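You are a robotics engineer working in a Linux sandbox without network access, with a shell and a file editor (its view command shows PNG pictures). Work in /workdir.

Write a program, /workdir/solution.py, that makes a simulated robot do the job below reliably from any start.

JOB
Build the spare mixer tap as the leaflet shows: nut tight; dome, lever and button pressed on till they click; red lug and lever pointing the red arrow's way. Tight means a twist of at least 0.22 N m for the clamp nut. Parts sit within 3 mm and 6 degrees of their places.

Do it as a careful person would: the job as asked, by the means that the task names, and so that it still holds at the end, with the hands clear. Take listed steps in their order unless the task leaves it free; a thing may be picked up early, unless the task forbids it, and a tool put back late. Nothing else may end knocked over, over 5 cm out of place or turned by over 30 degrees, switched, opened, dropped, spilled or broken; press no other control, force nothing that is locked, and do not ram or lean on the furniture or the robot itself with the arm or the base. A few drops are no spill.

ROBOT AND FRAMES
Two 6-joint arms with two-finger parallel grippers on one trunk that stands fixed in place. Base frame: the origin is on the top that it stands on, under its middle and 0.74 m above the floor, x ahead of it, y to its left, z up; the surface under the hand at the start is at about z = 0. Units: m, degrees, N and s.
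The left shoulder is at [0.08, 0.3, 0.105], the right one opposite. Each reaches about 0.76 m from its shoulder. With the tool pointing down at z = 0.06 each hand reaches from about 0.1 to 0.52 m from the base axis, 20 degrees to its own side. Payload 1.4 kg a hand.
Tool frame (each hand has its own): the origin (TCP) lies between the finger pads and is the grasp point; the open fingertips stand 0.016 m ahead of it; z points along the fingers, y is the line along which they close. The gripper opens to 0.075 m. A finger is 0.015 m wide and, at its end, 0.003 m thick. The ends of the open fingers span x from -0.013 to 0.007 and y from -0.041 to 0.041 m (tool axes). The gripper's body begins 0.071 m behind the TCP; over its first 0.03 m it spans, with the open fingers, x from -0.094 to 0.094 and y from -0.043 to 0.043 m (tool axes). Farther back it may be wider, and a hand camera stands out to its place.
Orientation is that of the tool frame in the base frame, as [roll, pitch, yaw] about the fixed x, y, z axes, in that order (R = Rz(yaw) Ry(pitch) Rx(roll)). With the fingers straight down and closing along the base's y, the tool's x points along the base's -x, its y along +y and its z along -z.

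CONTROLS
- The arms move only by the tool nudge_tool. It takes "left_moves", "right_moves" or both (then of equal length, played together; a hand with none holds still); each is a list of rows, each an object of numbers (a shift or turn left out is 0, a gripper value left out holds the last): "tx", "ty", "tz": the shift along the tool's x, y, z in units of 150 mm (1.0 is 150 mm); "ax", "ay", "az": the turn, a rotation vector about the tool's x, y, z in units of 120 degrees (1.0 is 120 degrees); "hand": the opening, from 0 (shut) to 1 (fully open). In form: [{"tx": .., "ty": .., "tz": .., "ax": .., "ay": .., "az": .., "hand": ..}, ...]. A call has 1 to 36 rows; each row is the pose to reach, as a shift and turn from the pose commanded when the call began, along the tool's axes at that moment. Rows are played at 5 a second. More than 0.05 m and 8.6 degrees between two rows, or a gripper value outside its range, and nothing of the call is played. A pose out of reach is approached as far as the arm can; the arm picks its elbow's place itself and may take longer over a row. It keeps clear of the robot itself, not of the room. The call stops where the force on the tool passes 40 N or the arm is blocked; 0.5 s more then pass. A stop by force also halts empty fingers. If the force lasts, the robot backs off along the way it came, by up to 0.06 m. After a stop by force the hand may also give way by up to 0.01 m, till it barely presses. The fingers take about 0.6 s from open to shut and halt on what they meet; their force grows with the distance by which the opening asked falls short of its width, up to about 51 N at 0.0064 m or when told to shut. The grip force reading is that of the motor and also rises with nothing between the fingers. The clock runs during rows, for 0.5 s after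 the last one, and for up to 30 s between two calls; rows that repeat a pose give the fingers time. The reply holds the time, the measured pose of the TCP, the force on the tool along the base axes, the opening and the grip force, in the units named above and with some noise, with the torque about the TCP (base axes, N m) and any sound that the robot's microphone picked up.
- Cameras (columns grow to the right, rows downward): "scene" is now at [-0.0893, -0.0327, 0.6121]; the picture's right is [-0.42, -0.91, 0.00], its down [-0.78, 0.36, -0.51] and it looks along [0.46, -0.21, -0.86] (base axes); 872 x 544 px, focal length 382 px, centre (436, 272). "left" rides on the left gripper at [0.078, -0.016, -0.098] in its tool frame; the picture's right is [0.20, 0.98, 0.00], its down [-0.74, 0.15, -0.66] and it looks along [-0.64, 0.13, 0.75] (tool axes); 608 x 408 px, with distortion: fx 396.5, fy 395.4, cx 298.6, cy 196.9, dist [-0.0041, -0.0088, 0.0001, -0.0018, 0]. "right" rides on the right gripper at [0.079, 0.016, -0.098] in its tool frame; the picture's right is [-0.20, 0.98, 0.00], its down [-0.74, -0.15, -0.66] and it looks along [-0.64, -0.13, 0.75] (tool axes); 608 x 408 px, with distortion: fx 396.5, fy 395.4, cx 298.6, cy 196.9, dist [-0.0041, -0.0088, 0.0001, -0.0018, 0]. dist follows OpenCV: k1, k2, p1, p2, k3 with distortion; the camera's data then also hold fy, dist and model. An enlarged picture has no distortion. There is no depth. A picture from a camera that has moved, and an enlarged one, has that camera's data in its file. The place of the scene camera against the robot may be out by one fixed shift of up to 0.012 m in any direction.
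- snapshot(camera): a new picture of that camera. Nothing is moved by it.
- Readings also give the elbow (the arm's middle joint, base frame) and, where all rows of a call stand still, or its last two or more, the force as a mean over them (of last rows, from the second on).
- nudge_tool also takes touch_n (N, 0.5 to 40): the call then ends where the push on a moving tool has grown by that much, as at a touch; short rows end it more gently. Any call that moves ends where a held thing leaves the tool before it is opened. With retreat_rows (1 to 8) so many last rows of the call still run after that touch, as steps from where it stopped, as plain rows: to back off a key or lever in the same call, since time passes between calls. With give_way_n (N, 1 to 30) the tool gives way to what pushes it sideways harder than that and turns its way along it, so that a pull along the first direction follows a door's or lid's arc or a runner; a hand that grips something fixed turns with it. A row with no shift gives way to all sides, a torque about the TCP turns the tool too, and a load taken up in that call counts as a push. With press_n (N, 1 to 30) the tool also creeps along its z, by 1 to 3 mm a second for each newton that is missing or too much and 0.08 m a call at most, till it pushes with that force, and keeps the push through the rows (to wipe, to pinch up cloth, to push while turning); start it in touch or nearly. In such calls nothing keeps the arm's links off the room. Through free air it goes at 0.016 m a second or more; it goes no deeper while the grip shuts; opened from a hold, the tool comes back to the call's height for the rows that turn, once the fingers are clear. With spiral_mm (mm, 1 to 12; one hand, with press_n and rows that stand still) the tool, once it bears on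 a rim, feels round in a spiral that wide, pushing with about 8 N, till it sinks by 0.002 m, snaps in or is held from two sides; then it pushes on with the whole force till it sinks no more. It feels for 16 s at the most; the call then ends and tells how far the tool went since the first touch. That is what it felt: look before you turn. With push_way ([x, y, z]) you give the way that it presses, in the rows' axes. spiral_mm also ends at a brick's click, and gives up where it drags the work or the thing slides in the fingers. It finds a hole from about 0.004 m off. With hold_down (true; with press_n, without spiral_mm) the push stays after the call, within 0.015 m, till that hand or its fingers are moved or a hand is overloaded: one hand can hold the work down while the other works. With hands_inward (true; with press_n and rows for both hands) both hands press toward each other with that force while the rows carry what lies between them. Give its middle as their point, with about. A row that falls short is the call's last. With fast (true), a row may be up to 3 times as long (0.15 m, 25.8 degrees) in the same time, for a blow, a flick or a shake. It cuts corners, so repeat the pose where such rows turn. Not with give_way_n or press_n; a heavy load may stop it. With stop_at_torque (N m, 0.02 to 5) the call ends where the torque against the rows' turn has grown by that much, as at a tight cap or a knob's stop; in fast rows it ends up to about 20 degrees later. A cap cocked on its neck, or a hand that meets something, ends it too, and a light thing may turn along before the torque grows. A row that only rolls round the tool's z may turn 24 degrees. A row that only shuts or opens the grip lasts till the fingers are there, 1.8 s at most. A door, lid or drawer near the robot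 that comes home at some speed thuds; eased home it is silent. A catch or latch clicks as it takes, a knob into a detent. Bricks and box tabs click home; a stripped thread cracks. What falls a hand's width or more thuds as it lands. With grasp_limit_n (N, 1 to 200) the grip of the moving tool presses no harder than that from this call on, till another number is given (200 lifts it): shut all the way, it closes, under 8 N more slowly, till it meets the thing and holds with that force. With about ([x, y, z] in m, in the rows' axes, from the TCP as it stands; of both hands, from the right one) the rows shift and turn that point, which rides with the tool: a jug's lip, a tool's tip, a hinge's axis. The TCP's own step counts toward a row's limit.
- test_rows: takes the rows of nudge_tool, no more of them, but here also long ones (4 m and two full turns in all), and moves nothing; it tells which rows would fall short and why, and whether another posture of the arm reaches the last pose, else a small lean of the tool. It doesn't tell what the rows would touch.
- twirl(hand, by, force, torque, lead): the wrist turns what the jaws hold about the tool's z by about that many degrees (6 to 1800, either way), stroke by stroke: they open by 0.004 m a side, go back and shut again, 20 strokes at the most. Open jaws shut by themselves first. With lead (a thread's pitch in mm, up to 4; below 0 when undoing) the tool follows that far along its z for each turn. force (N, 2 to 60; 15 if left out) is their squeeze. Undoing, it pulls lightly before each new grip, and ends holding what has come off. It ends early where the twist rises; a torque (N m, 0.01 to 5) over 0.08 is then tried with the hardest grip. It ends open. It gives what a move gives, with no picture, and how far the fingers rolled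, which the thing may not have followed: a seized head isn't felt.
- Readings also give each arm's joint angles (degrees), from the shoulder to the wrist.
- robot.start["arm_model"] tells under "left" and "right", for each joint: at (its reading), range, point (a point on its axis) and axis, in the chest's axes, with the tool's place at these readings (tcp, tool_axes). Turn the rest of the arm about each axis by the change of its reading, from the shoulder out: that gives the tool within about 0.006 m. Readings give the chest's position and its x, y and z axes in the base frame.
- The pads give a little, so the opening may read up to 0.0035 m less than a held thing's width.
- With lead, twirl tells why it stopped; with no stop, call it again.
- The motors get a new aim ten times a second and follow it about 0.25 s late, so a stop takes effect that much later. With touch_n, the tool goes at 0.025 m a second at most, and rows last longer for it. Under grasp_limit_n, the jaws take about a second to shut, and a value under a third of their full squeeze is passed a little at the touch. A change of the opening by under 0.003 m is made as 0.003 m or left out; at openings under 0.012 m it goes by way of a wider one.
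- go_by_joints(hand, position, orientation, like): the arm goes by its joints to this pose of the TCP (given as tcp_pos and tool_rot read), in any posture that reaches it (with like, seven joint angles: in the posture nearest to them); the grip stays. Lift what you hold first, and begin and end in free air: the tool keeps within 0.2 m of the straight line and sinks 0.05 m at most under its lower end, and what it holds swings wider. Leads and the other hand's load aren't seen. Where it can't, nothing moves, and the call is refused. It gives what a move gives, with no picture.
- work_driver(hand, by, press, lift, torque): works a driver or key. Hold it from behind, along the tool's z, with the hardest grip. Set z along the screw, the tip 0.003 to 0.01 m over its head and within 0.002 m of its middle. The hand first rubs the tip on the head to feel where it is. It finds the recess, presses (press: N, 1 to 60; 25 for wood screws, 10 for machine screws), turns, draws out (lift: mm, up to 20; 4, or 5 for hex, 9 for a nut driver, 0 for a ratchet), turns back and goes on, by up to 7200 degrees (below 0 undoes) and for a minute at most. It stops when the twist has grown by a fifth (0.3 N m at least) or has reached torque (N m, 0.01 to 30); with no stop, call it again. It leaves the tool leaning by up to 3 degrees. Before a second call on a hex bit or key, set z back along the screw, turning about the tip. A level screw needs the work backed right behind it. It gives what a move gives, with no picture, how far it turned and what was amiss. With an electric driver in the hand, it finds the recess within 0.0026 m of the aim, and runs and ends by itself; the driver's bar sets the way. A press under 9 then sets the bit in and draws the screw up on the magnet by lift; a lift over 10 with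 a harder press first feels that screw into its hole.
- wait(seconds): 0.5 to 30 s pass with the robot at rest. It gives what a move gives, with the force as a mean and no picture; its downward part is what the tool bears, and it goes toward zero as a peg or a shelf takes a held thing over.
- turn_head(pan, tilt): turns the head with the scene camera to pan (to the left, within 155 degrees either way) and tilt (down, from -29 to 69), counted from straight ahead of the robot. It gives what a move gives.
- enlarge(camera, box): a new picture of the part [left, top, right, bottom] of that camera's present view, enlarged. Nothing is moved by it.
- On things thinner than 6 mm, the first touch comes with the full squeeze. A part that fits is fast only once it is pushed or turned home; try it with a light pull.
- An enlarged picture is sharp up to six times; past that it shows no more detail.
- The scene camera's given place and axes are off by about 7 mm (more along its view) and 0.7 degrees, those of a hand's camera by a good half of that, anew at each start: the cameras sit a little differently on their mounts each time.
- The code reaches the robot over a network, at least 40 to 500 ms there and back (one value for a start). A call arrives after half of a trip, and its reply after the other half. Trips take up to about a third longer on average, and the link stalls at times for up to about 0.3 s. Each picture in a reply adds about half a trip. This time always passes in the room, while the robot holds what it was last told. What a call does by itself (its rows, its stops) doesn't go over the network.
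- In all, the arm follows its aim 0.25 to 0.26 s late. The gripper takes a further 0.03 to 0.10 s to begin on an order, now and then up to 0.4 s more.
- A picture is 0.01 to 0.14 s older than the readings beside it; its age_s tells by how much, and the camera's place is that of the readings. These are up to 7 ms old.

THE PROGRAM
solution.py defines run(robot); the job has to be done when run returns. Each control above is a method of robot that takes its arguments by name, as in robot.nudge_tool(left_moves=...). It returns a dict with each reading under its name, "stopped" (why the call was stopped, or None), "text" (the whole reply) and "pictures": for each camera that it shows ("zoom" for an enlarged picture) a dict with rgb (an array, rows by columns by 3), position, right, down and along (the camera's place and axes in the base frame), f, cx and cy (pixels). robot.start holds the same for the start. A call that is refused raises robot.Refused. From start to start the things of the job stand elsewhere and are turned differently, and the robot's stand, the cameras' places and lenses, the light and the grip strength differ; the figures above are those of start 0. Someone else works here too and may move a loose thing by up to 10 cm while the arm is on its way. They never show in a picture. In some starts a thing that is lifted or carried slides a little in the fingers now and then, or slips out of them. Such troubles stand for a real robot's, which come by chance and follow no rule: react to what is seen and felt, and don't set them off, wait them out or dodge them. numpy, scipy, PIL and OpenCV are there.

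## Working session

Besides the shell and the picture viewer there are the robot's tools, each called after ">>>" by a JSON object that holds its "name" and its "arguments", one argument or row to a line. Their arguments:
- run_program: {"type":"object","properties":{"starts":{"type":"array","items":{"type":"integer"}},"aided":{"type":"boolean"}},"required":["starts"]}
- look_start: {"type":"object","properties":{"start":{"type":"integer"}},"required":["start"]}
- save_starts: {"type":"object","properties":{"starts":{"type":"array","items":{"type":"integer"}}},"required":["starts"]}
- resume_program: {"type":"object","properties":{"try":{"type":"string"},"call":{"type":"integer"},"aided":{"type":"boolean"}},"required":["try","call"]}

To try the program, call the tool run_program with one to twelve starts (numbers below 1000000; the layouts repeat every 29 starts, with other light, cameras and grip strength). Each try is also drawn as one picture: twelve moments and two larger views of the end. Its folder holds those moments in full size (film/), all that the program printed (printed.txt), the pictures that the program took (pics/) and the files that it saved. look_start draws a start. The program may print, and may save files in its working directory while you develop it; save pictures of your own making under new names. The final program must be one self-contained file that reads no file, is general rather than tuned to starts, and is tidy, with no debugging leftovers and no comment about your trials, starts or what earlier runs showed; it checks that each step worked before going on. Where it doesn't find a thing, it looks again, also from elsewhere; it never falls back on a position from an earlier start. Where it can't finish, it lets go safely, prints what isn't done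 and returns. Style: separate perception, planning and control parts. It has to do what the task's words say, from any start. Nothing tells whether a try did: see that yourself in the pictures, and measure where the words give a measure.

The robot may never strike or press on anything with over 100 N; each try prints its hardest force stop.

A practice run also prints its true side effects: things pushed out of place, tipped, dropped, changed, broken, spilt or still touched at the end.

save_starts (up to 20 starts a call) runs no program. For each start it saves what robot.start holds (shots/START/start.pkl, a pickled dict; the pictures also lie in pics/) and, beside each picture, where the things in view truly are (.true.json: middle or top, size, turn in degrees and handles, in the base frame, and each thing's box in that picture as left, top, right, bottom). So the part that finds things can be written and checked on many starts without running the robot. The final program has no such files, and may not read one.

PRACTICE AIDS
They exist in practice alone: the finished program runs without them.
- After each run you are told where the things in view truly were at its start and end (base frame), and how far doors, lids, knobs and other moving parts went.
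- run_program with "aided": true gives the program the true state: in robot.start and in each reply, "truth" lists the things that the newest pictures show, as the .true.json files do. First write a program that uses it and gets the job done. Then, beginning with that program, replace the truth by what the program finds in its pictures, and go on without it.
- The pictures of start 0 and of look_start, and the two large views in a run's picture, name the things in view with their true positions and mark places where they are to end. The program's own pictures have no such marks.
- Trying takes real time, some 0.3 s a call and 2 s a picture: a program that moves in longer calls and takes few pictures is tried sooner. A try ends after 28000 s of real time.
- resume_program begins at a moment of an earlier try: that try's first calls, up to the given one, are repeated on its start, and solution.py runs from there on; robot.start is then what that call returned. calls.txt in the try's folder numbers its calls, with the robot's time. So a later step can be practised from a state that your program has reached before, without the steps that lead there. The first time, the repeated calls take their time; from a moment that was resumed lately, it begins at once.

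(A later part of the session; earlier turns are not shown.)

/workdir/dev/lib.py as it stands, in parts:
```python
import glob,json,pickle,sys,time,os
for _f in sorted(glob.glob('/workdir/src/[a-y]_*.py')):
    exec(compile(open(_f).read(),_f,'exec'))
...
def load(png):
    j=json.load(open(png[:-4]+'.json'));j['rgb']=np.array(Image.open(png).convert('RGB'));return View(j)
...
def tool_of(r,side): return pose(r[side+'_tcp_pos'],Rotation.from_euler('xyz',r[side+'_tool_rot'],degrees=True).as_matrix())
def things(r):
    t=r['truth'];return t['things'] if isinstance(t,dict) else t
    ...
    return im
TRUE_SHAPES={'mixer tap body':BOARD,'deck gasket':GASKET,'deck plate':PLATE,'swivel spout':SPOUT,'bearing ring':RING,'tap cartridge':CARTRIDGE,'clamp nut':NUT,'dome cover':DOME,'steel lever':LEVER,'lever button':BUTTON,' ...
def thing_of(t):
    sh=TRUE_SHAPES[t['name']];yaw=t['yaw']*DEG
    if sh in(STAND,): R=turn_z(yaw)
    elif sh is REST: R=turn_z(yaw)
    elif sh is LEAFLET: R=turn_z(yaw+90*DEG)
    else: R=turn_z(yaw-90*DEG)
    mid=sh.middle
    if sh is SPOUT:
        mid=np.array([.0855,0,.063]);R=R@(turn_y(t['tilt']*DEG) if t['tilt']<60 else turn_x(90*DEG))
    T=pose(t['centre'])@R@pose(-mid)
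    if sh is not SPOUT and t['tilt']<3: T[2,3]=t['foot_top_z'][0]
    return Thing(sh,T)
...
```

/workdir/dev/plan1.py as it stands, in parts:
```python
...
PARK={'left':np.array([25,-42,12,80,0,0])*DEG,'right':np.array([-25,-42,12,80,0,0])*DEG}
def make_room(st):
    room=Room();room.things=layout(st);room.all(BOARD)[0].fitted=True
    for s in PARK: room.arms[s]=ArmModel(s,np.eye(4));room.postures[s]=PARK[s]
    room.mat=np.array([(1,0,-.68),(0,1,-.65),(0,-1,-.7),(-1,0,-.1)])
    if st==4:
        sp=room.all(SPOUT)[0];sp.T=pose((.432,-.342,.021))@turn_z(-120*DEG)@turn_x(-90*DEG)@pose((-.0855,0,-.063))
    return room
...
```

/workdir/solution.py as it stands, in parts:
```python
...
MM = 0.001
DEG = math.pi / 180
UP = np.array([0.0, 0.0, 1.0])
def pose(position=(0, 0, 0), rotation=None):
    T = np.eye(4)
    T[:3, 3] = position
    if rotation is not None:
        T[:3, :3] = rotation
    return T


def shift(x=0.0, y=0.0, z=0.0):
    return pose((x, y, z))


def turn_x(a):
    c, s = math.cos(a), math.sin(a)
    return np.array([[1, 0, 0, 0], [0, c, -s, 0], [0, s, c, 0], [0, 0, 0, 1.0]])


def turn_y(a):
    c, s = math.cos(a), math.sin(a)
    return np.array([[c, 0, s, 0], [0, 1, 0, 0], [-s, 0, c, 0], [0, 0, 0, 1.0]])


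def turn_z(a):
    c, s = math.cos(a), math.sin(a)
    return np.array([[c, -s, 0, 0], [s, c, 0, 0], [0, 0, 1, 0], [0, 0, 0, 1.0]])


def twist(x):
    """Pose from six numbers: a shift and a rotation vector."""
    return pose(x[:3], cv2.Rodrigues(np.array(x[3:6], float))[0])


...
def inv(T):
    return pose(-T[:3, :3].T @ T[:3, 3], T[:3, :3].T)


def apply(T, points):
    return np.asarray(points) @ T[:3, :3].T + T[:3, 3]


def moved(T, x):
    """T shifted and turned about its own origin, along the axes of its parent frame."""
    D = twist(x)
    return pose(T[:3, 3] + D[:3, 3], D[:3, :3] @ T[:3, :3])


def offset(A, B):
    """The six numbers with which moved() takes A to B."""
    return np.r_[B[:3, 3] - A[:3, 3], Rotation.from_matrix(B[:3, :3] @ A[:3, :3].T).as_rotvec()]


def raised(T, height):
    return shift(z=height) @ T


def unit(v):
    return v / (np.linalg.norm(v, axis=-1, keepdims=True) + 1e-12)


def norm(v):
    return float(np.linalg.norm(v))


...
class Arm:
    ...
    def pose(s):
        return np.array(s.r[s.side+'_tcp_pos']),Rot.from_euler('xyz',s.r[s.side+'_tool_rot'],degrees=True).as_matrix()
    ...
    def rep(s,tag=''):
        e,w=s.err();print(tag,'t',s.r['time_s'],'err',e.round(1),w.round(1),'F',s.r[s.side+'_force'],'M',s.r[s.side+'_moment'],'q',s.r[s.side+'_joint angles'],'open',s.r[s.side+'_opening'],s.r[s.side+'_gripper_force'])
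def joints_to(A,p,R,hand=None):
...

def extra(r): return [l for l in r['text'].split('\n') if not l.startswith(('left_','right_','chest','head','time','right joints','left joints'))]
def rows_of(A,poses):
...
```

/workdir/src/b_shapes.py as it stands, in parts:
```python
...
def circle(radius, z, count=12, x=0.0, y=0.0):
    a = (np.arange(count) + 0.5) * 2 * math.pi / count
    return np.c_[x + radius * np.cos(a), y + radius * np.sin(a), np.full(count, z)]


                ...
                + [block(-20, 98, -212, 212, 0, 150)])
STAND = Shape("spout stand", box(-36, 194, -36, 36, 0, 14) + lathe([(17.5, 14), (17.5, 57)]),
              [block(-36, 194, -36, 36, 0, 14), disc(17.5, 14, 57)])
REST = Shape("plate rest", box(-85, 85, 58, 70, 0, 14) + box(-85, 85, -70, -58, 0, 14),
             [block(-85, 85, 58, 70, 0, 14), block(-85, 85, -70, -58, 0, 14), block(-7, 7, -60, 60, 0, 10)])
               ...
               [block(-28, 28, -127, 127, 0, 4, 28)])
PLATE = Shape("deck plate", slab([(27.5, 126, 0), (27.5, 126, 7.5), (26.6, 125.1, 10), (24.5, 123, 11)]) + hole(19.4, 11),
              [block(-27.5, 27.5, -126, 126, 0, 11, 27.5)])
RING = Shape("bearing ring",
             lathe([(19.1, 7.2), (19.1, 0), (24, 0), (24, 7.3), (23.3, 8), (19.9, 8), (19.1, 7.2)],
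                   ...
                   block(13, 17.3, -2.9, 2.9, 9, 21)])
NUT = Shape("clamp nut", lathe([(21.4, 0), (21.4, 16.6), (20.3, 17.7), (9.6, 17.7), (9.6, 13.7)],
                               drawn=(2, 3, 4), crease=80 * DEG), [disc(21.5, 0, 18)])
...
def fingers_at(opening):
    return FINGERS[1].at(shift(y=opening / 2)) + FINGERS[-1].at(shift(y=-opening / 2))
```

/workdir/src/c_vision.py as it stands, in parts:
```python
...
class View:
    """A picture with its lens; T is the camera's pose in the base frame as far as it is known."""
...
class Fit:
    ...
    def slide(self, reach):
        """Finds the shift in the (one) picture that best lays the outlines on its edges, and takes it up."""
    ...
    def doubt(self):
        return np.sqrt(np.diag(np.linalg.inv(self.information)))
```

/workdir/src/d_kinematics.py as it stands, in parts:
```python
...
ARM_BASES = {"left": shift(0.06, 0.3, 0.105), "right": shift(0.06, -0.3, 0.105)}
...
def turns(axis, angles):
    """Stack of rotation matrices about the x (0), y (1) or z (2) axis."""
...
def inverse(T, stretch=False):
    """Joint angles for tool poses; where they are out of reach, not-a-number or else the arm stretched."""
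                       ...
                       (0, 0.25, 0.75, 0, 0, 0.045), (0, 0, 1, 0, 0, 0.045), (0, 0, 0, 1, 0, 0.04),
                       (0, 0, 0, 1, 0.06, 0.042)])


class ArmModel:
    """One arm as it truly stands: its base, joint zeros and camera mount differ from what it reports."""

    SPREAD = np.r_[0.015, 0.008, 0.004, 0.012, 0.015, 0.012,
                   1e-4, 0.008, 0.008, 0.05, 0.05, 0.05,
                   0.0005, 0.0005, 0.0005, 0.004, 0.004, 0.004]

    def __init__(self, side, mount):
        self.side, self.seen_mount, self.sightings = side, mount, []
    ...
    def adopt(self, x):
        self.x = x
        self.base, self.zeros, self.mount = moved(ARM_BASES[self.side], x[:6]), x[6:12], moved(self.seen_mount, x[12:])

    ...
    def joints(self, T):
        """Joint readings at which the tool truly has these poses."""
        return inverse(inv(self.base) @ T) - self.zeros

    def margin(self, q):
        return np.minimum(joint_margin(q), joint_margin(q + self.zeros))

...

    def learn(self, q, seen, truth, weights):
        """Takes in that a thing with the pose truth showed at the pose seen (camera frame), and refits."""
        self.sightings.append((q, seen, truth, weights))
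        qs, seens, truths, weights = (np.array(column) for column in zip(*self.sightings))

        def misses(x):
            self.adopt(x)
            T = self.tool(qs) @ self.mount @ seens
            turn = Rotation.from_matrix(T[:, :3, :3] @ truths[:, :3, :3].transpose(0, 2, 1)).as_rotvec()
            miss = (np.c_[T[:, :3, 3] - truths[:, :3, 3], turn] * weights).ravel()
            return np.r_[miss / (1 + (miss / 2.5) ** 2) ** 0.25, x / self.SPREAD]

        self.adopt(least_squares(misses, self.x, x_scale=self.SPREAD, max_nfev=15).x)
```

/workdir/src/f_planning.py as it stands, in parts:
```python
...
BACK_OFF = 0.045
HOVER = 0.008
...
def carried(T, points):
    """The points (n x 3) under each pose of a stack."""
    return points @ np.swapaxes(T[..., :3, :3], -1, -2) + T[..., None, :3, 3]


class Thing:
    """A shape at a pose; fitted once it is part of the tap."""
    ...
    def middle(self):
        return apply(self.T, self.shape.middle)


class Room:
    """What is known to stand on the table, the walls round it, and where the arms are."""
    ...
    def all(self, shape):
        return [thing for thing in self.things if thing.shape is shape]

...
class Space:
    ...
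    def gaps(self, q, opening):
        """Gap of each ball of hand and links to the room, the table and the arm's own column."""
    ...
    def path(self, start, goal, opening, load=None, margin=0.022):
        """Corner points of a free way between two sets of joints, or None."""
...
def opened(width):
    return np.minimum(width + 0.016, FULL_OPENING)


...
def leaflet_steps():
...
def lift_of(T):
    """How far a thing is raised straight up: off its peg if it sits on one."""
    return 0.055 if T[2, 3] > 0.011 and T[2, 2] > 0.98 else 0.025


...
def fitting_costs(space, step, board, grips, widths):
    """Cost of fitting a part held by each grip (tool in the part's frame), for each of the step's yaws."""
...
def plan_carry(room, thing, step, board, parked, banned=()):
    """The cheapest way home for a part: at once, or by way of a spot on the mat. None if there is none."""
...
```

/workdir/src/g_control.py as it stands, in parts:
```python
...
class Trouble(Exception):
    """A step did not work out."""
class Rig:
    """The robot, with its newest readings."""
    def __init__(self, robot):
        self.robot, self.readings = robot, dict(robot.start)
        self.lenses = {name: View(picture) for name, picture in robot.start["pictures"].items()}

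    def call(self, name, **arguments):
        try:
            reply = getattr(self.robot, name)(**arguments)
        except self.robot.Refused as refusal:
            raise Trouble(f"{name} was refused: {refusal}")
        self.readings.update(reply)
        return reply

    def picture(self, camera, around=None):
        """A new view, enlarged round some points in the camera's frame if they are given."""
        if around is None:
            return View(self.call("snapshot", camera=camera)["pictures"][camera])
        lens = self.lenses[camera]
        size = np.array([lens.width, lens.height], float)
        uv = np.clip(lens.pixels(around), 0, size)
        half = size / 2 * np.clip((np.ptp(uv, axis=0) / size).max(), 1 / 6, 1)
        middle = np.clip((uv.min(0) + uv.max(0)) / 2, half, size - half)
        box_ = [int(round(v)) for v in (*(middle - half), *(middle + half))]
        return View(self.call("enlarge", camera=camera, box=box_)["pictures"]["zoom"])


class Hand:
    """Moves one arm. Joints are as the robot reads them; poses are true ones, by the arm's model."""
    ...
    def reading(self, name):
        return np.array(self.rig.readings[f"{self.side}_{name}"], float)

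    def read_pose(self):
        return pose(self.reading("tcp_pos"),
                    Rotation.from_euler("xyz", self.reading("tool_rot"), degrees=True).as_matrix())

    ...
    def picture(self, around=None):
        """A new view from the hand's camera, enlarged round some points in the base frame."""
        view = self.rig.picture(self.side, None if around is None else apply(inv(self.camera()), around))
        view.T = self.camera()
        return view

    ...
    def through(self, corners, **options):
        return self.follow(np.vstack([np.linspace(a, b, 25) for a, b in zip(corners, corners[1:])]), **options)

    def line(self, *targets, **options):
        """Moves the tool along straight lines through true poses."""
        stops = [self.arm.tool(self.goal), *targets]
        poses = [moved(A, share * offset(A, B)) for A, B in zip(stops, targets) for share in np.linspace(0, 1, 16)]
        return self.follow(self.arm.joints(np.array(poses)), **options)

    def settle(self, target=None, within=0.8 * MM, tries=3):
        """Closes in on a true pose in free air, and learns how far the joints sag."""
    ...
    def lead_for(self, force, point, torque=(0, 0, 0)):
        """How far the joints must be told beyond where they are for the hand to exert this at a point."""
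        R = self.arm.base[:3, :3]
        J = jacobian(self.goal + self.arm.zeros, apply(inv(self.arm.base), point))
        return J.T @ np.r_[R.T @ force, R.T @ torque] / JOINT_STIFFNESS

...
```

```bash
cd /workdir; cat > src/e_locating.py <<'E'


# ======================================================================================
# PERCEPTION: exact poses of the fingers, the tap and the parts in a hand camera's view
# ======================================================================================

POST_MARK = shift(z=0.08)


def best_of(fits):
    return max(fits, key=lambda fit: fit.count * fit.support)


def find_mount(told, views):
    """Pose of a hand's camera in its tool frame, from (view, opening) pairs that show the fingers."""
    fingers = [(view, fingers_at(opening)) for view, opening in views]

    def scene(count):
        return lambda x: [(view, mesh, inv(moved(told, x))) for view, mesh in fingers[:count]]

    spread = [0.004] * 3 + [0.006] * 3
    rough = best_of(Fit(scene(1), spread, start=[0, 0, depth, 0, 0, 0]).slide(24).settle(12)
                    for depth in (-0.004, 0, 0.004))
    fine = Fit(scene(len(fingers)), spread, start=rough.x).settle(8)
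    return moved(told, fine.x) if fine.support > 0.3 else told


def sight_board(view, board, blockers, rough):
    """The board's pose in the camera's frame and the fit, where the camera's own pose is in doubt."""
    guess = inv(view.T) @ board.T

    def scene(x):
        return [(view, BOARD.mesh, twist(x) @ guess)]

    spread = [0.008] * 3 + [0.04] * 3
    fit = best_of(Fit(scene, spread, blockers, start=[0, 0, 0, 0, 0, roll]).slide(70 if rough else 30).settle(10)
                  for roll in ((-0.08, -0.04, 0, 0.04, 0.08) if rough else (-0.02, 0.02)))
    return twist(fit.x) @ guess, fit


def locate(view, mesh, T, spread, blockers, reach, turns_=(0,)):
    """Pose of a thing that lies within about reach of T, and the fit; turns_ are yaws to start from."""
    back = inv(view.T)
    pixels = reach * view.focal[0] / norm(T[:3, 3] - view.T[:3, 3])

    def scene(x):
        return [(view, mesh, back @ moved(T, x))]

    fit = best_of(Fit(scene, spread, blockers, start=[0, 0, 0, 0, 0, yaw]).slide(pixels).settle(max(6, pixels / 4))
                  for yaw in turns_)
    return moved(T, fit.x), fit
E
cat > src/h_skills.py <<'E'


# ======================================================================================
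# CONTROL: the skills from which the job is put together
# ======================================================================================

PARKED = {"left": np.array([25, -42, 12, 80, 0, 0]) * DEG, "right": np.array([-25, -42, 12, 80, 0, 0]) * DEG}
SIGHTING_WEIGHTS = 1 / np.array([0.5 * MM] * 3 + [0.0018] * 3)


class Worker:
    """The two hands in their room."""

    def __init__(self, robot):
        self.rig, self.room, self.hands, self.loads = Rig(robot), Room(), {}, {}
        for side in ARM_BASES:
            hand = self.hands[side] = Hand(self.rig, side, None)
            hand.arm = self.room.arms[side] = ArmModel(side, inv(hand.read_pose()) @ self.rig.lenses[side].told)
            self.room.postures[side] = hand.q()
        self.board = None

    def space(self, hand, without=()):
        self.room.postures = {side: other.q() for side, other in self.hands.items()}
        return self.room.space(hand.side, list(without) + [thing for thing, _ in self.loads.values()])

    def travel(self, hand, goal, opening=None, margin=0.022):
        """Takes a hand and what it holds to these joints by a free way."""
        thing, held = self.loads.get(hand.side, (None, None))
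        opening = hand.opening() if opening is None else opening
        corners = self.space(hand).path(hand.goal, goal, max(opening, hand.opening()),
                                        thing and (thing.shape, held), margin)
        if corners is None:
            raise Trouble("there is no free way")
        if not hand.through(corners, pace=0.8 if thing else 1.0, opening=None if thing else opening):
            raise Trouble("the arm was stopped on its way")

    def park(self, hand):
        if np.abs(hand.goal - PARKED[hand.side]).max() > 2 * DEG:
            self.travel(hand, PARKED[hand.side])

    def blockers(self, hand, view, without=()):
        """The fingers and the things that may hide something in this view."""
        back = inv(view.T)
        near = [thing for thing in self.room.things if thing not in without
                and norm(thing.middle() - view.T[:3, 3]) < 0.25 + thing.shape.radius
                and all(thing is not load for load, _ in self.loads.values())]
        return [(fingers_at(hand.opening()), inv(hand.arm.mount))] + [(t.shape.mesh, back @ t.T) for t in near]

    def calibrate(self, hand):
        """Finds the camera's mount from the fingers, and the arm's true geometry from views of the board."""
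        arm, views = hand.arm, []
        for opening in (FULL_OPENING, 0.02):
            hand.fingers(opening)
            views.append((hand.picture(), hand.opening()))
        arm.seen_mount = find_mount(arm.seen_mount, views)
        arm.adopt(arm.x)
        for attempt in range(10):
            if len(arm.sightings) >= 5:
                return
            goal = next_board_view(self.space(hand), self.board, hand.goal, attempt)
            self.travel(hand, goal, FULL_OPENING, margin=0.022 if len(arm.sightings) > 1 else 0.05)
            view = hand.picture()
            seen, fit = sight_board(view, self.board, self.blockers(hand, view, [self.board]), len(arm.sightings) < 2)
            if fit.support > 0.4 and fit.count > 80:
                arm.learn(hand.q(), seen @ POST_MARK, self.board.T @ POST_MARK, SIGHTING_WEIGHTS)
        if len(arm.sightings) < 3:
            raise Trouble(f"the {hand.side} camera did not find the board")

    def look_at(self, hand, thing, reach=0.012):
        """Looks closely at a loose thing and puts its pose right; tells whether it is there."""
        view = hand.picture(apply(thing.T, thing.shape.skin)[:, None] + np.vstack([np.eye(3), -np.eye(3)]) * reach)
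        shape = thing.shape
        tilt = 0.05 if shape is SPOUT else 0.006
        turns_ = {CARTRIDGE: (-0.5, 0, 0.5), LEVER: (-0.12, 0, 0.12)}.get(shape, (0,))
        yaw = {CARTRIDGE: 0.4, LEVER: 0.12, SPOUT: 0.05, GASKET: 0.04, PLATE: 0.04}.get(shape, 1e-4)
        T, fit = locate(view, shape.mesh, thing.T, [reach / 2, reach / 2, 0.002, tilt, tilt, yaw],
                        self.blockers(hand, view, [thing]), reach, turns_)
        if fit.support > 0.4:
            thing.T = T
        return fit.support > 0.4

    def take(self, hand, thing, grip, width, squeeze):
        """Picks a thing up with the tool at the pose grip in the thing's frame."""
        self.travel(hand, hand.arm.joints(thing.T @ grip @ shift(z=-BACK_OFF)), opened(width))
        before = thing.T
        if not self.look_at(hand, thing):
            raise Trouble(f"the {thing.shape.name} is not where it was")
        at = thing.T @ grip
        hand.line(at @ shift(z=-0.7 * BACK_OFF), at @ shift(z=-0.004), pace=0.6)
        hand.settle(at)
        T = hand.tool()
        gap = hand.fingers(0.0, squeeze)
        if not -0.0045 < gap - width < 0.003:
            hand.fingers(opened(width))
            hand.line(at @ shift(z=-BACK_OFF))
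            raise Trouble(f"the fingers did not close on the {thing.shape.name}")
        held = inv(T) @ thing.T
        held[1, 3] = inv(grip)[1, 3]
        self.loads[hand.side] = thing, held
        hand.line(raised(at, lift_of(thing.T)), pace=0.4)

    def tap_mesh(self):
        return sum((thing.shape.mesh.at(inv(self.board.T) @ thing.T) for thing in self.room.things
                    if thing.fitted and thing is not self.board), BOARD.mesh)

    def look_at_fit(self, hand, height, reach):
        """Measures the held part and the tap in one view; returns the board's pose as it shows from here."""
        thing, held = self.loads[hand.side]
        tool, board, shape = hand.tool(), self.board.T, thing.shape
        mouth = (tool @ held)[:3, 3]
        size = 0.06 if shape in (GASKET, PLATE) else 0.034
        corners = np.vstack([np.eye(3), -np.eye(3)]) * size
        view = hand.picture(np.vstack([mouth + corners, apply(board, (0, 0, height - 0.02)) + corners]))
        back, fingers, tap = inv(view.T), (fingers_at(hand.opening()), inv(hand.arm.mount)), self.tap_mesh()
        mark = board @ shift(z=height)
        part_spread = [0.002, 0.0004, 0.002, 0.012, 0.06, 0.03]
        tap_spread = [0.0015] * 3 + [0.004] * 3

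        def part(x):
            return view, shape.mesh, back @ tool @ moved(held, x)

        def body(x):
            return view, tap, back @ moved(mark, x) @ shift(z=-height)

        pixels = reach * view.focal[0] / norm(mouth - view.T[:3, 3])
        first = Fit(lambda x: [part(x)], part_spread, [fingers, body(np.zeros(6))[1:]]).slide(pixels).settle(pixels / 2)
        second = Fit(lambda x: [body(x)], tap_spread, [fingers, part(first.x)[1:]]).slide(pixels).settle(pixels / 2)
        self.loads[hand.side] = thing, moved(held, first.x)
        return moved(mark, second.x) @ shift(z=-height), first, second

    def hover(self, hand, step):
        """Brings the held part exactly over its place; returns the part's pose at home."""
        thing, held = self.loads[hand.side]
        space = self.space(hand)
        costs = fitting_costs(space, step, self.board.T, inv(held)[None], np.array([hand.opening()]))[0]
        if not np.isfinite(costs.min()):
            raise Trouble(f"the {thing.shape.name} cannot be fitted as it is held")
        yaw = step.yaws[costs.argmin()]
        above = shift(z=step.entry + HOVER) @ turn_z(yaw)
        self.travel(hand, hand.arm.joints(self.board.T @ above @ inv(held)))
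        for reach in (0.004, 0.002, 0.002, 0.002):
            board, first, second = self.look_at_fit(hand, step.entry, reach)
            held = self.loads[hand.side][1]
            miss = offset(hand.tool() @ held, board @ above)
            if norm(miss[:2]) < 0.4 * MM and norm(miss[3:]) < 0.8 * DEG:
                break
            hand.settle(board @ above @ inv(held), within=0.3 * MM)
        return board @ shift(z=step.home) @ turn_z(yaw)

    def lower(self, hand, home, height, pace=0.25, force=0.0):
        """Lowers the held part to a height over its home; tells how far over its home it has got."""
        held = self.loads[hand.side][1]
        hand.line(raised(home, height) @ inv(held), pace=pace, lead=hand.lead_for(-force * UP, home[:3, 3]))
        return (hand.tool() @ held)[2, 3] - home[2, 3]

    def let_go(self, hand, width):
        thing, held = self.loads.pop(hand.side)
        thing.T = hand.tool() @ held
        hand.goal = hand.q()
        hand.line(hand.tool())
        hand.fingers(opened(width))
        hand.line(hand.tool() @ shift(z=-BACK_OFF), pace=0.6)
        return thing
E
cat >> src/f_planning.py <<'E'


def next_board_view(space, board, start, seed):
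    """Joints from which a view of the board tells most about the arm, for little travel."""
    arm, chance, count = space.arm, np.random.default_rng(seed), 6000
    mark = (board.T @ POST_MARK)[:3, 3]
    toward = mark - arm.base[:3, 3]
    R = (turns(2, math.atan2(toward[1], toward[0]) + chance.uniform(-1.3, 1.3, count))
         @ turns(1, -chance.uniform(-0.3, 0.8, count)) @ np.diag([-1.0, 1, -1]) @ turns(2, chance.normal(0, 0.3, count)))
    rays = unit(np.c_[chance.uniform(-0.3, 0.3, count), chance.uniform(-0.35, 0.0, count), np.ones(count)])
    T = np.tile(np.eye(4), (count, 1, 1))
    T[:, :3, :3] = R
    T[:, :3, 3] = mark - np.einsum("nij,nj->ni", R, apply(arm.mount, rays * chance.uniform(0.17, 0.3, (count, 1))))
    q = arm.joints(T)
    q = q[arm.margin(q) > 4 * DEG][:600]
    q = q[space.gaps(q, FULL_OPENING).min(1) > (0.045 if len(arm.sightings) < 2 else 0.025)]
    rim = apply(board.T, BOARD.skin[np.abs(BOARD.skin[:, 2] - DECK * MM) < 1e-4])
    seen = carried(np.linalg.inv(arm.tool(q) @ arm.mount), rim)
    share = (np.abs(seen[..., :2]) < seen[..., 2:] * (0.72, 0.48)).all(-1).mean(1)
    if not len(q):
        raise Trouble("the board cannot be seen from anywhere")
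    known = arm.sensitivity(np.array([s[0] for s in arm.sightings]).reshape(-1, 6), mark).reshape(-1, len(arm.x))
    J = arm.sensitivity(q, mark)
    gain = np.linalg.slogdet(np.eye(len(arm.x)) + known.T @ known + J.transpose(0, 2, 1) @ J)[1]
    return q[np.argmax(gain - 0.8 * np.abs(q - start).max(1) + 12 * np.minimum(share, 0.75))]
E
python - <<'E'
p='/workdir/src/d_kinematics.py';s=open(p).read()
s=s.replace('''    def learn(self,''','''    def sensitivity(self, q, point):
        """How much each unknown shows, in standard errors, in a view of a point from each set of joints."""
        x, cameras = self.x, []
        for step in np.vstack([0 * x, np.diag(self.SPREAD) * 0.01]):
            self.adopt(x + step)
            cameras.append(self.tool(q) @ self.mount)
        self.adopt(x)
        D = np.array(cameras[1:]) @ np.linalg.inv(cameras[0])
        effect = np.concatenate([D[..., :3, :3] @ point + D[..., :3, 3] - point, D[..., (2, 0, 1), (1, 2, 0)]], -1)
        return (effect * SIGHTING_WEIGHTS * 100).transpose(1, 2, 0)

    def learn(self,''')
s=s.replace('''class ArmModel:''','''SIGHTING_WEIGHTS = 1 / np.array([0.5 * MM] * 3 + [0.0018] * 3)


class ArmModel:''').replace('''0.042)])


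SIGHTING''','''0.042)])
SIGHTING''')
open(p,'w').write(s)
p='/workdir/src/h_skills.py';s=open(p).read()
s=s.replace('''SIGHTING_WEIGHTS = 1 / np.array([0.5 * MM] * 3 + [0.0018] * 3)\n''','')
open(p,'w').write(s)
p='/workdir/src/g_control.py';s=open(p).read()
s=s.replace("uv = np.clip(lens.pixels(around), 0, size)","uv = np.clip(lens.pixels(around.reshape(-1, 3)), 0, size)")
open(p,'w').write(s)
E
cat > dev/hooks.py <<'E'


# ---------------- development hooks ----------------
import pickle, base64, zlib, traceback, time
np.set_printoptions(precision=2, suppress=True, linewidth=200)
LOG = []; CALLS = [0]; FITS = []
SHAPES = {s.name: s for s in (BOARD, GASKET, PLATE, SPOUT, RING, CARTRIDGE, NUT, DOME, LEVER, BUTTON, STAND, LEAFLET, REST)}
U6 = np.r_[[1e3] * 3, [1 / DEG] * 3]
_call = Rig.call
def _logged(self, name, **a):
    r = _call(self, name, **a); CALLS[0] += 1
    e = {k: v for k, v in r.items() if k != 'pictures'}
    LOG.append(dict(n=CALLS[0], name=name, args=a, r=e))
    for c, p in r.get('pictures', {}).items():
        q = dict(p); q['rgb'] = cv2.imencode('.webp', p['rgb'], [cv2.IMWRITE_WEBP_QUALITY, 101])[1]; LOG[-1]['pic'] = q
    x = [l for l in r['text'].split('\n') if l and not l.startswith(('left_', 'right_', 'chest', 'head', 'time', 'right joints', 'left joints', 'truth'))]
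    if r['stopped'] or (x and name not in ('snapshot', 'enlarge')): print('  [%d %.1f] %s %s' % (CALLS[0], r['time_s'], r['stopped'], ' | '.join(x)[:300]))
    return r
Rig.call = _logged
_pic = Hand.picture
def _picture(self, around=None):
    v = _pic(self, around); v.n = CALLS[0]
    LOG[-1].update(C=v.T, side=self.side, mount=self.arm.mount, q=self.q(), opening=self.opening(), world=world_of(WORKER[0]))
    return v
Hand.picture = _picture
WORKER = [None]
def world_of(w):
    return dict(things=[(t.shape.name, t.T, t.fitted) for t in w.room.things],
                loads={s: (w.room.things.index(t), h) for s, (t, h) in w.loads.items()})
def draw_fit(tag, *fits):
    view = fits[0].scene(fits[0].x)[0][0]; im = view.rgb.copy()
    for f in fits:
        for t, hits in zip(getattr(f, 'traces', []), getattr(f, 'hits', [])):
            for p, h in zip(t.uv, hits):
                cv2.circle(im, (int(p[0] * 8), int(p[1] * 8)), 9, (0, 255, 255) if h else (255, 0, 255), -1, cv2.LINE_AA, 3)
    cv2.putText(im, '%d %s %s' % (CALLS[0], tag, ' '.join('%.2f' % f.support for f in fits)), (4, 18), 0, .6, (255, 255, 0), 2)
    cv2.imwrite('fit_%03d_%s.jpg' % (CALLS[0], tag), im[:, :, ::-1])
def wrap_fn(name, after):
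    f = globals()[name]
    def g(*a, **k):
        r = f(*a, **k); after(r, *a, **k); return r
    globals()[name] = g
def wrap_method(cls, name, after=None, before=None):
    f = getattr(cls, name)
    def g(*a, **k):
        if before: before(*a, **k)
        r = f(*a, **k)
        if after: after(r, *a, **k)
        return r
    setattr(cls, name, g)
def now(): return '[%d %.0fs]' % (CALLS[0], WORKER[0].rig.readings['time_s'])
wrap_fn('sight_board', lambda r, *a: (print(now(), 'board', '%.2f' % r[1].support, r[1].count, r[1].x * U6), draw_fit('board', r[1])))
wrap_fn('locate', lambda r, *a: (print(now(), 'locate', '%.2f' % r[1].support, r[1].count, r[1].x * U6), draw_fit('loc', r[1])))
wrap_fn('find_mount', lambda r, told, views: print(now(), 'mount', offset(told, r) * U6))
def save_state(w, tag):
    st = dict(calls=CALLS[0], world=world_of(w), walls=w.room.walls, mat=w.room.mat, extra=getattr(w, 'memory', None),
              lenses={k: dict(v.__dict__, rgb=None, _slopes=None) for k, v in w.rig.lenses.items()},
              hands={s: ({k: v for k, v in h.__dict__.items() if k not in ('rig', 'arm')}, h.arm.__dict__) for s, h in w.hands.items()})
    pickle.dump(st, open('state_%03d_%s.pkl' % (CALLS[0], tag.replace(' ', '_')), 'wb'))
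def load_state(w, blob):
    st = pickle.loads(zlib.decompress(base64.b64decode(blob))); CALLS[0] = st['calls']
    w.room.things = []
    for n, T, f in st['world']['things']:
        w.room.things.append(Thing(SHAPES[n], T)); w.room.things[-1].fitted = f
    w.loads = {s: (w.room.things[i], h) for s, (i, h) in st['world']['loads'].items()}
    w.room.walls, w.room.mat, w.board = st['walls'], st['mat'], w.room.all(BOARD)[0]
    if st['extra'] is not None: w.memory = st['extra']
    for k, d in st['lenses'].items():
        w.rig.lenses[k] = object.__new__(View); w.rig.lenses[k].__dict__.update(d)
    for s, (h, a) in st['hands'].items():
        w.hands[s].__dict__.update(h); w.hands[s].arm.__dict__.update(a)
TRUE_SHAPES = {'mixer tap body': BOARD, 'deck gasket': GASKET, 'deck plate': PLATE, 'swivel spout': SPOUT, 'bearing ring': RING, 'tap cartridge': CARTRIDGE, 'clamp nut': NUT, 'dome cover': DOME, 'steel lever': LEVER, 'lever button': BUTTON, 'spout stand': STAND, 'leaflet': LEAFLET, 'plate rest': REST}
def truths(r):
    t = r.get('truth', []); return t['things'] if isinstance(t, dict) else t
def thing_of(t):
    sh = TRUE_SHAPES[t['name']]; yaw = t['yaw'] * DEG
    R = turn_z(yaw if sh in (STAND, REST) else yaw + 90 * DEG if sh is LEAFLET else yaw - 90 * DEG)
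    mid = sh.middle
    if sh is SPOUT:
        mid = np.array([.0855, 0, .063]); R = R @ (turn_y(t['tilt'] * DEG) if t['tilt'] < 60 else turn_x(90 * DEG))
    T = pose(t['centre']) @ R @ pose(-mid)
    if sh is not SPOUT and t['tilt'] < 3: T[2, 3] = t['foot_top_z'][0]
    return Thing(sh, T)
def show_truth(w, name=None):
    r = w.rig.call('snapshot', camera='scene')
    for t in truths(r):
        if t['name'] in TRUE_SHAPES and (name is None or TRUE_SHAPES[t['name']].name == name): print('   truth', t['name'], t['centre'], t['yaw'], t['tilt'], t['foot_top_z'], {k: v for k, v in t.items() if k not in ('name', 'centre', 'yaw', 'tilt', 'foot_top_z', 'box', 'size')})
def state(h, tag=''):
    print('  ', now(), tag, 'miss', offset(h.arm.tool(h.goal), h.tool()) * U6, 'F', h.reading('force'), 'M', h.reading('moment'), 'op %.1f' % (h.opening() * 1e3), h.reading('gripper_force'))
def dev_main(robot, body):
    w = WORKER[0] = Worker(robot)
    if STATE: load_state(w, STATE)
    try: body(w)
    except Exception: traceback.print_exc(file=__import__('sys').stdout)
    pickle.dump(LOG, open('log.pkl', 'wb'))
E
cat > build.py <<'E'
#!/usr/bin/env python
"""build.py [exp file] [state.pkl]  -> solution.py"""
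import sys,glob,base64,zlib
s=''.join(open(f).read() for f in sorted(glob.glob('/workdir/src/[a-y]_*.py')))
if len(sys.argv)>1:
    st=repr(base64.b64encode(zlib.compress(open(sys.argv[2],'rb').read()))) if len(sys.argv)>2 else 'None'
    s+=open('/workdir/dev/hooks.py').read()+'STATE='+st+'\n'+open(sys.argv[1]).read()
compile(s,'solution.py','exec');open('/workdir/solution.py','w').write(s);print(len(s.split('\n')),'lines')
E
cat > dev/exp1.py <<'E'
wrap_method(Worker,'look_at_fit',lambda r,w,h,*a:(print(now(),'fitlook %.2f %.2f'%(r[1].support,r[2].support),'part',r[1].x*U6,'tap',r[2].x*U6),draw_fit('fit',r[1],r[2])))
wrap_method(Hand,'settle',lambda r,h,*a,**k:state(h,'settled'))
wrap_method(Hand,'fingers',lambda r,h,*a,**k:state(h,'fingers'))
wrap_method(Worker,'lower',lambda r,w,h,home,height,**k:state(h,'lower want %.1f got %.1f'%(height*1e3,r*1e3)))
def setup(w):
    out=[t for t in truths(w.rig.robot.start) if t['name'] in TRUE_SHAPES and abs(t['centre'][1])<.8]
    w.room.things=[thing_of(t) for t in out];w.board=w.room.all(BOARD)[0];w.board.fitted=True
    w.room.mat=np.array([(1,0,-.68),(0,1,-.65),(0,-1,-.7),(-1,0,-.1)])
    for h in w.hands.values(): w.park(h)
    for h in w.hands.values():
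        w.calibrate(h);print(h.side,h.arm.x[:6]*U6,h.arm.zeros/DEG,h.arm.x[12:]*U6);w.park(h)
def fetch(w,step):
    thing=[t for t in w.room.all(step.shape) if not t.fitted][0]
    p=plan_carry(w.room,thing,step,w.board.T,PARKED);h=w.hands[p.side]
    print('==',step.shape.name,p.side,p.cost,p.spot is not None)
    for o in w.hands.values():
        if o is not h:w.park(o)
    width=step.grasps.width[p.grasp]
    w.take(h,thing,step.grasps.T[p.grasp],width,step.squeeze)
    return h,thing,width
def body(w):
    if not STATE: setup(w)
    for step in leaflet_steps()[sum(t.fitted for t in w.room.things)-1:6]:
        save_state(w,step.shape.name)
        h,thing,width=fetch(w,step)
        home=w.hover(h,step)
        w.lower(h,home,step.entry-step.home-.006)
        w.lower(h,home,step.release+.003)
        w.lower(h,home,step.release,force=0 if step.release else 4)
        w.let_go(h,width);thing.fitted=True;thing.T=home
        h.picture(apply(w.board.T,[(0,0,.03),(0,0,.16)]))
        show_truth(w,step.shape.name)
    save_state(w,'end')
def run(robot): dev_main(robot,body)
E
python build.py dev/exp1.py; cd dev; cat > v.py <<'E'
from plan1 import *
for st in (6,9,13,25,28):
  room=make_room(st);d=pickle.load(open(f'../shots/{st}/start.pkl','rb'))
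  for s in PARK:
    a=room.arms[s]=ArmModel(s,inv(tool_of(d,s))@View(d['pictures'][s]).T);q=PARK[s];t0=time.time()
    q0=inverse(inv(ARM_BASES[s])@tool_of(d,s));p=room.space(s).path(q0,q,.075);print(st,s,'park',p and len(p))
    for k in range(5):
        g=next_board_view(room.space(s),room.all(BOARD)[0],q,k);p=room.space(s).path(q,g,.075,None,.05 if k<2 else .022);q=g
        a.sightings.append((q,));print('   ',(q/DEG).round(),a.tool(q)[:3,3].round(2),p and len(p),round(time.time()-t0,1))
  break
E
python v.py
```

```text
1591 lines
6 left park 2
    [-43.  43. -50.  83. -17.  60.] [ 0.4  -0.03  0.15] 2 0.1
    [-75.  10.  14.  26.  22. -44.] [ 0.21 -0.12  0.12] 3 0.1
    [-78.  44. -42.  84.  32. -90.] [ 0.21 -0.15  0.11] 2 0.2
    [-44.   1.  25.  29. -29.  12.] [ 0.27 -0.    0.1 ] 2 0.2
    [-37.  27.  -8.  49. -41.  96.] [ 0.4  -0.05  0.11] 2 0.3
6 right park 2
    [ 11.  -1.   6.  82.  12. -50.] [ 0.3  -0.25  0.16] 2 0.0
    [ 66.  14.   0.  84. -31.  90.] [ 0.23 -0.04  0.12] 3 0.1
    [ 80. -31.  42.  58. -32.  48.] [ 0.15 -0.12  0.12] 3 0.2
    [-20.   2.  20.  77.  41. -78.] [ 0.31 -0.31  0.11] 3 0.4
    [ -22.  -39.   47.   65.   37. -104.] [ 0.26 -0.31  0.12] 2 0.4
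```

>>> {"name": "run_program", "arguments": {
  "starts": [24,27],
  "aided": true
}}

```text
start 24: the program ran to its end; ended at 235 s after 170 calls; force stops 0; side effects: none; picture: runs/008_start24/film.png
truly, at the start (base frame, m): mixer tap body middle [0.32, 0.121, 0.064], turned 94.0 degrees; deck gasket middle [0.357, 0.384, 0.016], turned -16.0 degrees; deck plate middle [0.382, 0.472, 0.02], turned -16.0 degrees; bearing ring middle [0.307, -0.294, 0.004], turned -164.0 degrees; swivel spout middle [0.468, -0.307, 0.023], turned -29.0 degrees; bearing ring middle [0.46, 0.075, 0.004], turned -19.0 degrees; tap cartridge middle [0.185, 0.181, 0.026], turned 105.0 degrees; clamp nut middle [0.116, 0.023, 0.009], turned 92.0 degrees; dome cover middle [0.278, -0.098, 0.013], turned -102.0 degrees; steel lever middle [0.147, -0.167, 0.017], turned -81.0 degrees; lever button middle [0.12, 0.134, 0.005], turned -176.0 degrees; spout stand middle [0.437, -0.223, 0.029], turned -93.0 degrees; plate rest middle [0.369, 0.428, 0.007], turned -106.0 degrees; leaflet middle [0.604, 0.17, 0.133], turned -90.0 degrees
truly, at the end (base frame, m): mixer tap body middle [0.32, 0.121, 0.064], turned 94.0 degrees; deck gasket middle [0.32, 0.121, 0.043], turned -86.0 degrees; deck plate middle [0.32, 0.121, 0.051], turned -86.0 degrees; bearing ring middle [0.32, 0.121, 0.06], turned -75.0 degrees; swivel spout middle [0.411, 0.121, 0.156], turned 90.0 degrees; bearing ring middle [0.453, 0.103, 0.004], turned 62.0 degrees; tap cartridge middle [0.185, 0.181, 0.026], turned 105.0 degrees; clamp nut middle [0.116, 0.023, 0.009], turned 92.0 degrees; dome cover middle [0.278, -0.098, 0.013], turned -102.0 degrees; steel lever middle [0.147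, -0.167, 0.017], turned -81.0 degrees; lever button middle [0.12, 0.134, 0.005], turned -176.0 degrees; leaflet middle [0.604, 0.17, 0.133], turned -90.0 degrees; spout stand middle [0.44, -0.21, 0.029], turned -91.0 degrees; plate rest middle [0.369, 0.428, 0.007], turned -106.0 degrees
ok 0.39 0.93 part [ 0.58 -0.03  0.52  0.03  0.41 -0.14] tap [-0.54  1.7   1.6   0.1   0.03 -0.04]
   [145 202s] settled miss [-3.08  2.53 -2.24  0.04  0.82  0.58] F [ 1.6  3.9 -1.9] M [-0.15  0.36 -0.01] op 48.9 49.2
[146 202s] fitlook 0.38 0.88 part [ 0.21 -0.05 -0.63 -0.01  0.46 -0.08] tap [ 0.11  1.55  2.61  0.17 -0.14 -0.09]
   [149 206s] settled miss [-1.66 -0.2  -1.53 -0.34  0.36  0.3 ] F [-0.6  0.1 -3.2] M [-0.06  0.37  0.  ] op 48.9 49.5
[150 206s] fitlook 0.57 0.95 part [ 1.61 -0.13 -1.14  0.13  4.17 -0.34] tap [ 0.73  1.03  2.31  0.17 -0.11 -0.07]
   [153 210s] settled miss [ 0.3  -1.87  0.35 -0.13  0.25 -0.19] F [ 0.6  3.6 -2. ] M [-0.06  0.31  0.  ] op 48.9 49.8
   [154 211s] lower want 57.1 got 66.7 miss [ 1.43 -0.6   9.54  1.01 -0.48 -0.24] F [ 1.3  2.1 -1.7] M [-0.04  0.38  0.01] op 48.9 49.4
   [155 213s] lower want 3.0 got 40.5 miss [ 2.13 -0.13 37.15  2.25 -3.01 -0.57] F [-3.9 -3.6  6.1] M [0.01 0.13 0.01] op 48.9 49.5
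   [156 215s] lower want 0.0 got 37.2 miss [ 1.35 -0.61 36.73  2.55 -3.54 -0.28] F [-4.9 -7.3  9.1] M [0.06 0.13 0.06] op 48.9 49.3
   [158 218s] fingers miss [ 3.01  0.28  9.78  0.98 -1.35 -0.45] F [ 0.2  0.1 -1. ] M [-0.04  0.04  0.06] op 64.9 0.0
   truth swivel spout [0.411, 0.121, 0.156] 90.0 6 [0.081, 0.231] {}
== bearing ring right 0.8400463079020073 False
[163 224s] locate 0.82 291 [ 0.46 -2.53  3.1  -0.12 -0.21 -0.  ]
   [167 229s] settled miss [-2.75  0.61 -2.26 -0.37  0.39 -0.12] F [-0.6 -0.3 -0.7] M [-0.04 -0.02  0.01] op 64.9 0.0
  [168 232.4] stopped in row 1 (right hand): the held thing left the tool; the commanded pose is now the measured one stopped in row 1 (right hand): the held thing left the tool; the commanded pose is now the measured one
   [168 232s] fingers miss [0. 0. 0. 0. 0. 0.] F [2.2 0.1 0.2] M [0.02 0.   0.01] op 0.0 28.0
   [169 234s] fingers miss [-3.98 -0.92  1.97 -0.25  1.23 -0.12] F [-0.3  0.  -0.2] M [-0.01  0.03 -0.02] op 63.6 0.0
Traceback (most recent call last):
  File "solution.py", line 1553, in dev_main
    try: body(w)
         ~~~~^^^
  File "solution.py", line 1581, in body
    h,thing,width=fetch(w,step)
                  ~~~~~^^^^^^^^
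  File "solution.py", line 1575, in fetch
    w.take(h,thing,step.grasps.T[p.grasp],width,step.squeeze)
    ~~~~~~^^^^^^^^^^^^^^^^^^^^^^^^^^^^^^^^^^^^^^^^^^^^^^^^^^^
  File "solution.py", line 1393, in take
    raise Trouble(f"the fingers did not close on the {thing.shape.name}")
<run_path>.Trouble: the fingers did not close on the bearing ring

start 27: the program ran to its end; ended at 140 s after 103 calls; force stops 0; side effects: none; picture: runs/008_start27/film.png
truly, at the start (base frame, m): mixer tap body middle [0.33, 0.197, 0.064], turned -95.0 degrees; deck gasket middle [0.246, 0.436, 0.016], turned -15.0 degrees; deck plate middle [0.27, 0.525, 0.02], turned -15.0 degrees; bearing ring middle [0.15, 0.177, 0.004], turned -87.0 degrees; swivel spout middle [0.47, -0.255, 0.023], turned 87.0 degrees; bearing ring middle [0.091, 0.062, 0.004], turned 140.0 degrees; tap cartridge middle [0.467, 0.174, 0.026], turned -43.0 degrees; clamp nut middle [0.367, -0.071, 0.009], turned -83.0 degrees; dome cover middle [0.395, -0.16, 0.013], turned -65.0 degrees; steel lever middle [0.166, -0.227, 0.017], turned -163.0 degrees; lever button middle [0.321, -0.134, 0.005], turned 52.0 degrees; leaflet middle [0.602, 0.265, 0.133], turned -90.0 degrees; spout stand middle [0.488, -0.12, 0.029], turned -90.0 degrees; plate rest middle [0.258, 0.481, 0.007], turned -105.0 degrees
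truly, at the end (base frame, m): mixer tap body middle [0.33, 0.197, 0.064], turned -95.0 degrees; deck gasket middle [0.33, 0.197, 0.043], turned -95.0 degrees; deck plate middle [0.33, 0.197, 0.051], turned -95.0 degrees; bearing ring middle [0.148, 0.2, 0.004], turned -71.0 degrees; swivel spout middle [0.47, -0.255, 0.023], turned 87.0 degrees; bearing ring middle [0.091, 0.062, 0.004], turned 140.0 degrees; tap cartridge middle [0.467, 0.174, 0.026], turned -43.0 degrees; dome cover middle [0.395, -0.16, 0.013], turned -65.0 degrees; steel lever middle [0.166, -0.227, 0.017], turned -163.0 degrees; plate rest middle [0.258, 0.481, 0.007], turned -105.0 degrees; spout stand middle [0.488, -0.12, 0.029], turned -90.0 degrees
96s] fingers miss [-0.16 -0.02 -0.72 -0.04  0.18  0.13] F [-0.2  1.8  0.9] M [-0.01 -0.02 -0.03] op 54.3 45.4
[73 102s] fitlook 0.88 0.97 part [-0.88  0.46 -0.32 -0.34 -0.18  0.28] tap [ 0.04 -0.41  0.75 -0.07  0.02 -0.01]
   [76 104s] settled miss [0.15 0.7  0.17 0.09 0.04 0.4 ] F [-0.1  0.5 -1.2] M [ 0.01  0.   -0.02] op 54.3 44.6
[77 104s] fitlook 0.90 1.00 part [-0.05  0.05  0.03 -0.07  0.03 -0.01] tap [ 0.77 -0.49  0.48 -0.05 -0.02  0.05]
   [80 108s] settled miss [-0.57 -1.96 -0.02 -0.27  0.02 -0.53] F [-1.3  0.5 -2.7] M [0.02 0.   0.03] op 54.3 45.1
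[81 108s] fitlook 0.88 1.00 part [-0.01  0.02  0.01 -0.04  0.    0.01] tap [ 0.16 -0.5   0.84 -0.08  0.02  0.  ]
   [84 110s] settled miss [ 0.65  0.4   0.18 -0.06 -0.13  0.21] F [ 0.6  0.4 -0.4] M [0.04 0.04 0.  ] op 54.3 44.7
[85 110s] fitlook 0.88 1.00 part [-0.03 -0.01  0.05  0.02  0.01  0.01] tap [ 0.87 -0.4   0.24 -0.03 -0.03  0.06]
   [86 112s] lower want 76.1 got 76.1 miss [-0.59 -0.09  0.06  0.19 -0.07  0.15] F [3.3 1.4 0. ] M [ 0.01  0.03 -0.02] op 54.3 44.4
   [87 114s] lower want 3.0 got 3.4 miss [-0.65  1.24  0.41  0.19  0.26  0.22] F [ 0.4  0.  -0.5] M [ 0.01  0.04 -0.02] op 54.3 44.7
   [88 116s] lower want 0.0 got 1.4 miss [-0.43  1.66  1.43  0.2   0.1   0.13] F [0.2 0.4 5.6] M [ 0.02 -0.13 -0.04] op 54.3 45.1
   [90 118s] fingers miss [ 0.57 -0.27  1.14 -0.49 -0.25  0.15] F [ 0.2 -1.  -1.1] M [-0.02 -0.03  0.01] op 71.4 0.0
   truth deck plate [0.33, 0.197, 0.051] -95.0 0 [0.045, 0.056] {}
== bearing ring right 0.862616675149637 False
[96 129s] locate 0.83 321 [-2.82 -2.39  0.98  0.05  0.3   0.  ]
   [100 133s] settled miss [-1.19  0.78  1.    0.14 -0.09  0.3 ] F [ 0.6 -0.6  0.2] M [0. 0. 0.] op 63.8 0.0
   [101 137s] fingers miss [-1.59  1.48  1.17  0.44 -0.11  0.5 ] F [ 0.4 -0.6 -0.3] M [ 0.01 -0.01 -0.01] op 0.0 0.0
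   [102 138s] fingers miss [-1.59  1.47  0.97  0.34 -0.1   0.5 ] F [0.8 0.4 0.1] M [ 0.01 -0.02  0.  ] op 64.4 0.0
Traceback (most recent call last):
  File "solution.py", line 1553, in dev_main
    try: body(w)
         ~~~~^^^
  File "solution.py", line 1581, in body
    h,thing,width=fetch(w,step)
                  ~~~~~^^^^^^^^
  File "solution.py", line 1575, in fetch
    w.take(h,thing,step.grasps.T[p.grasp],width,step.squeeze)
    ~~~~~~^^^^^^^^^^^^^^^^^^^^^^^^^^^^^^^^^^^^^^^^^^^^^^^^^^^
  File "solution.py", line 1393, in take
    raise Trouble(f"the fingers did not close on the {thing.shape.name}")
<run_path>.Trouble: the fingers did not close on the bearing ring
```

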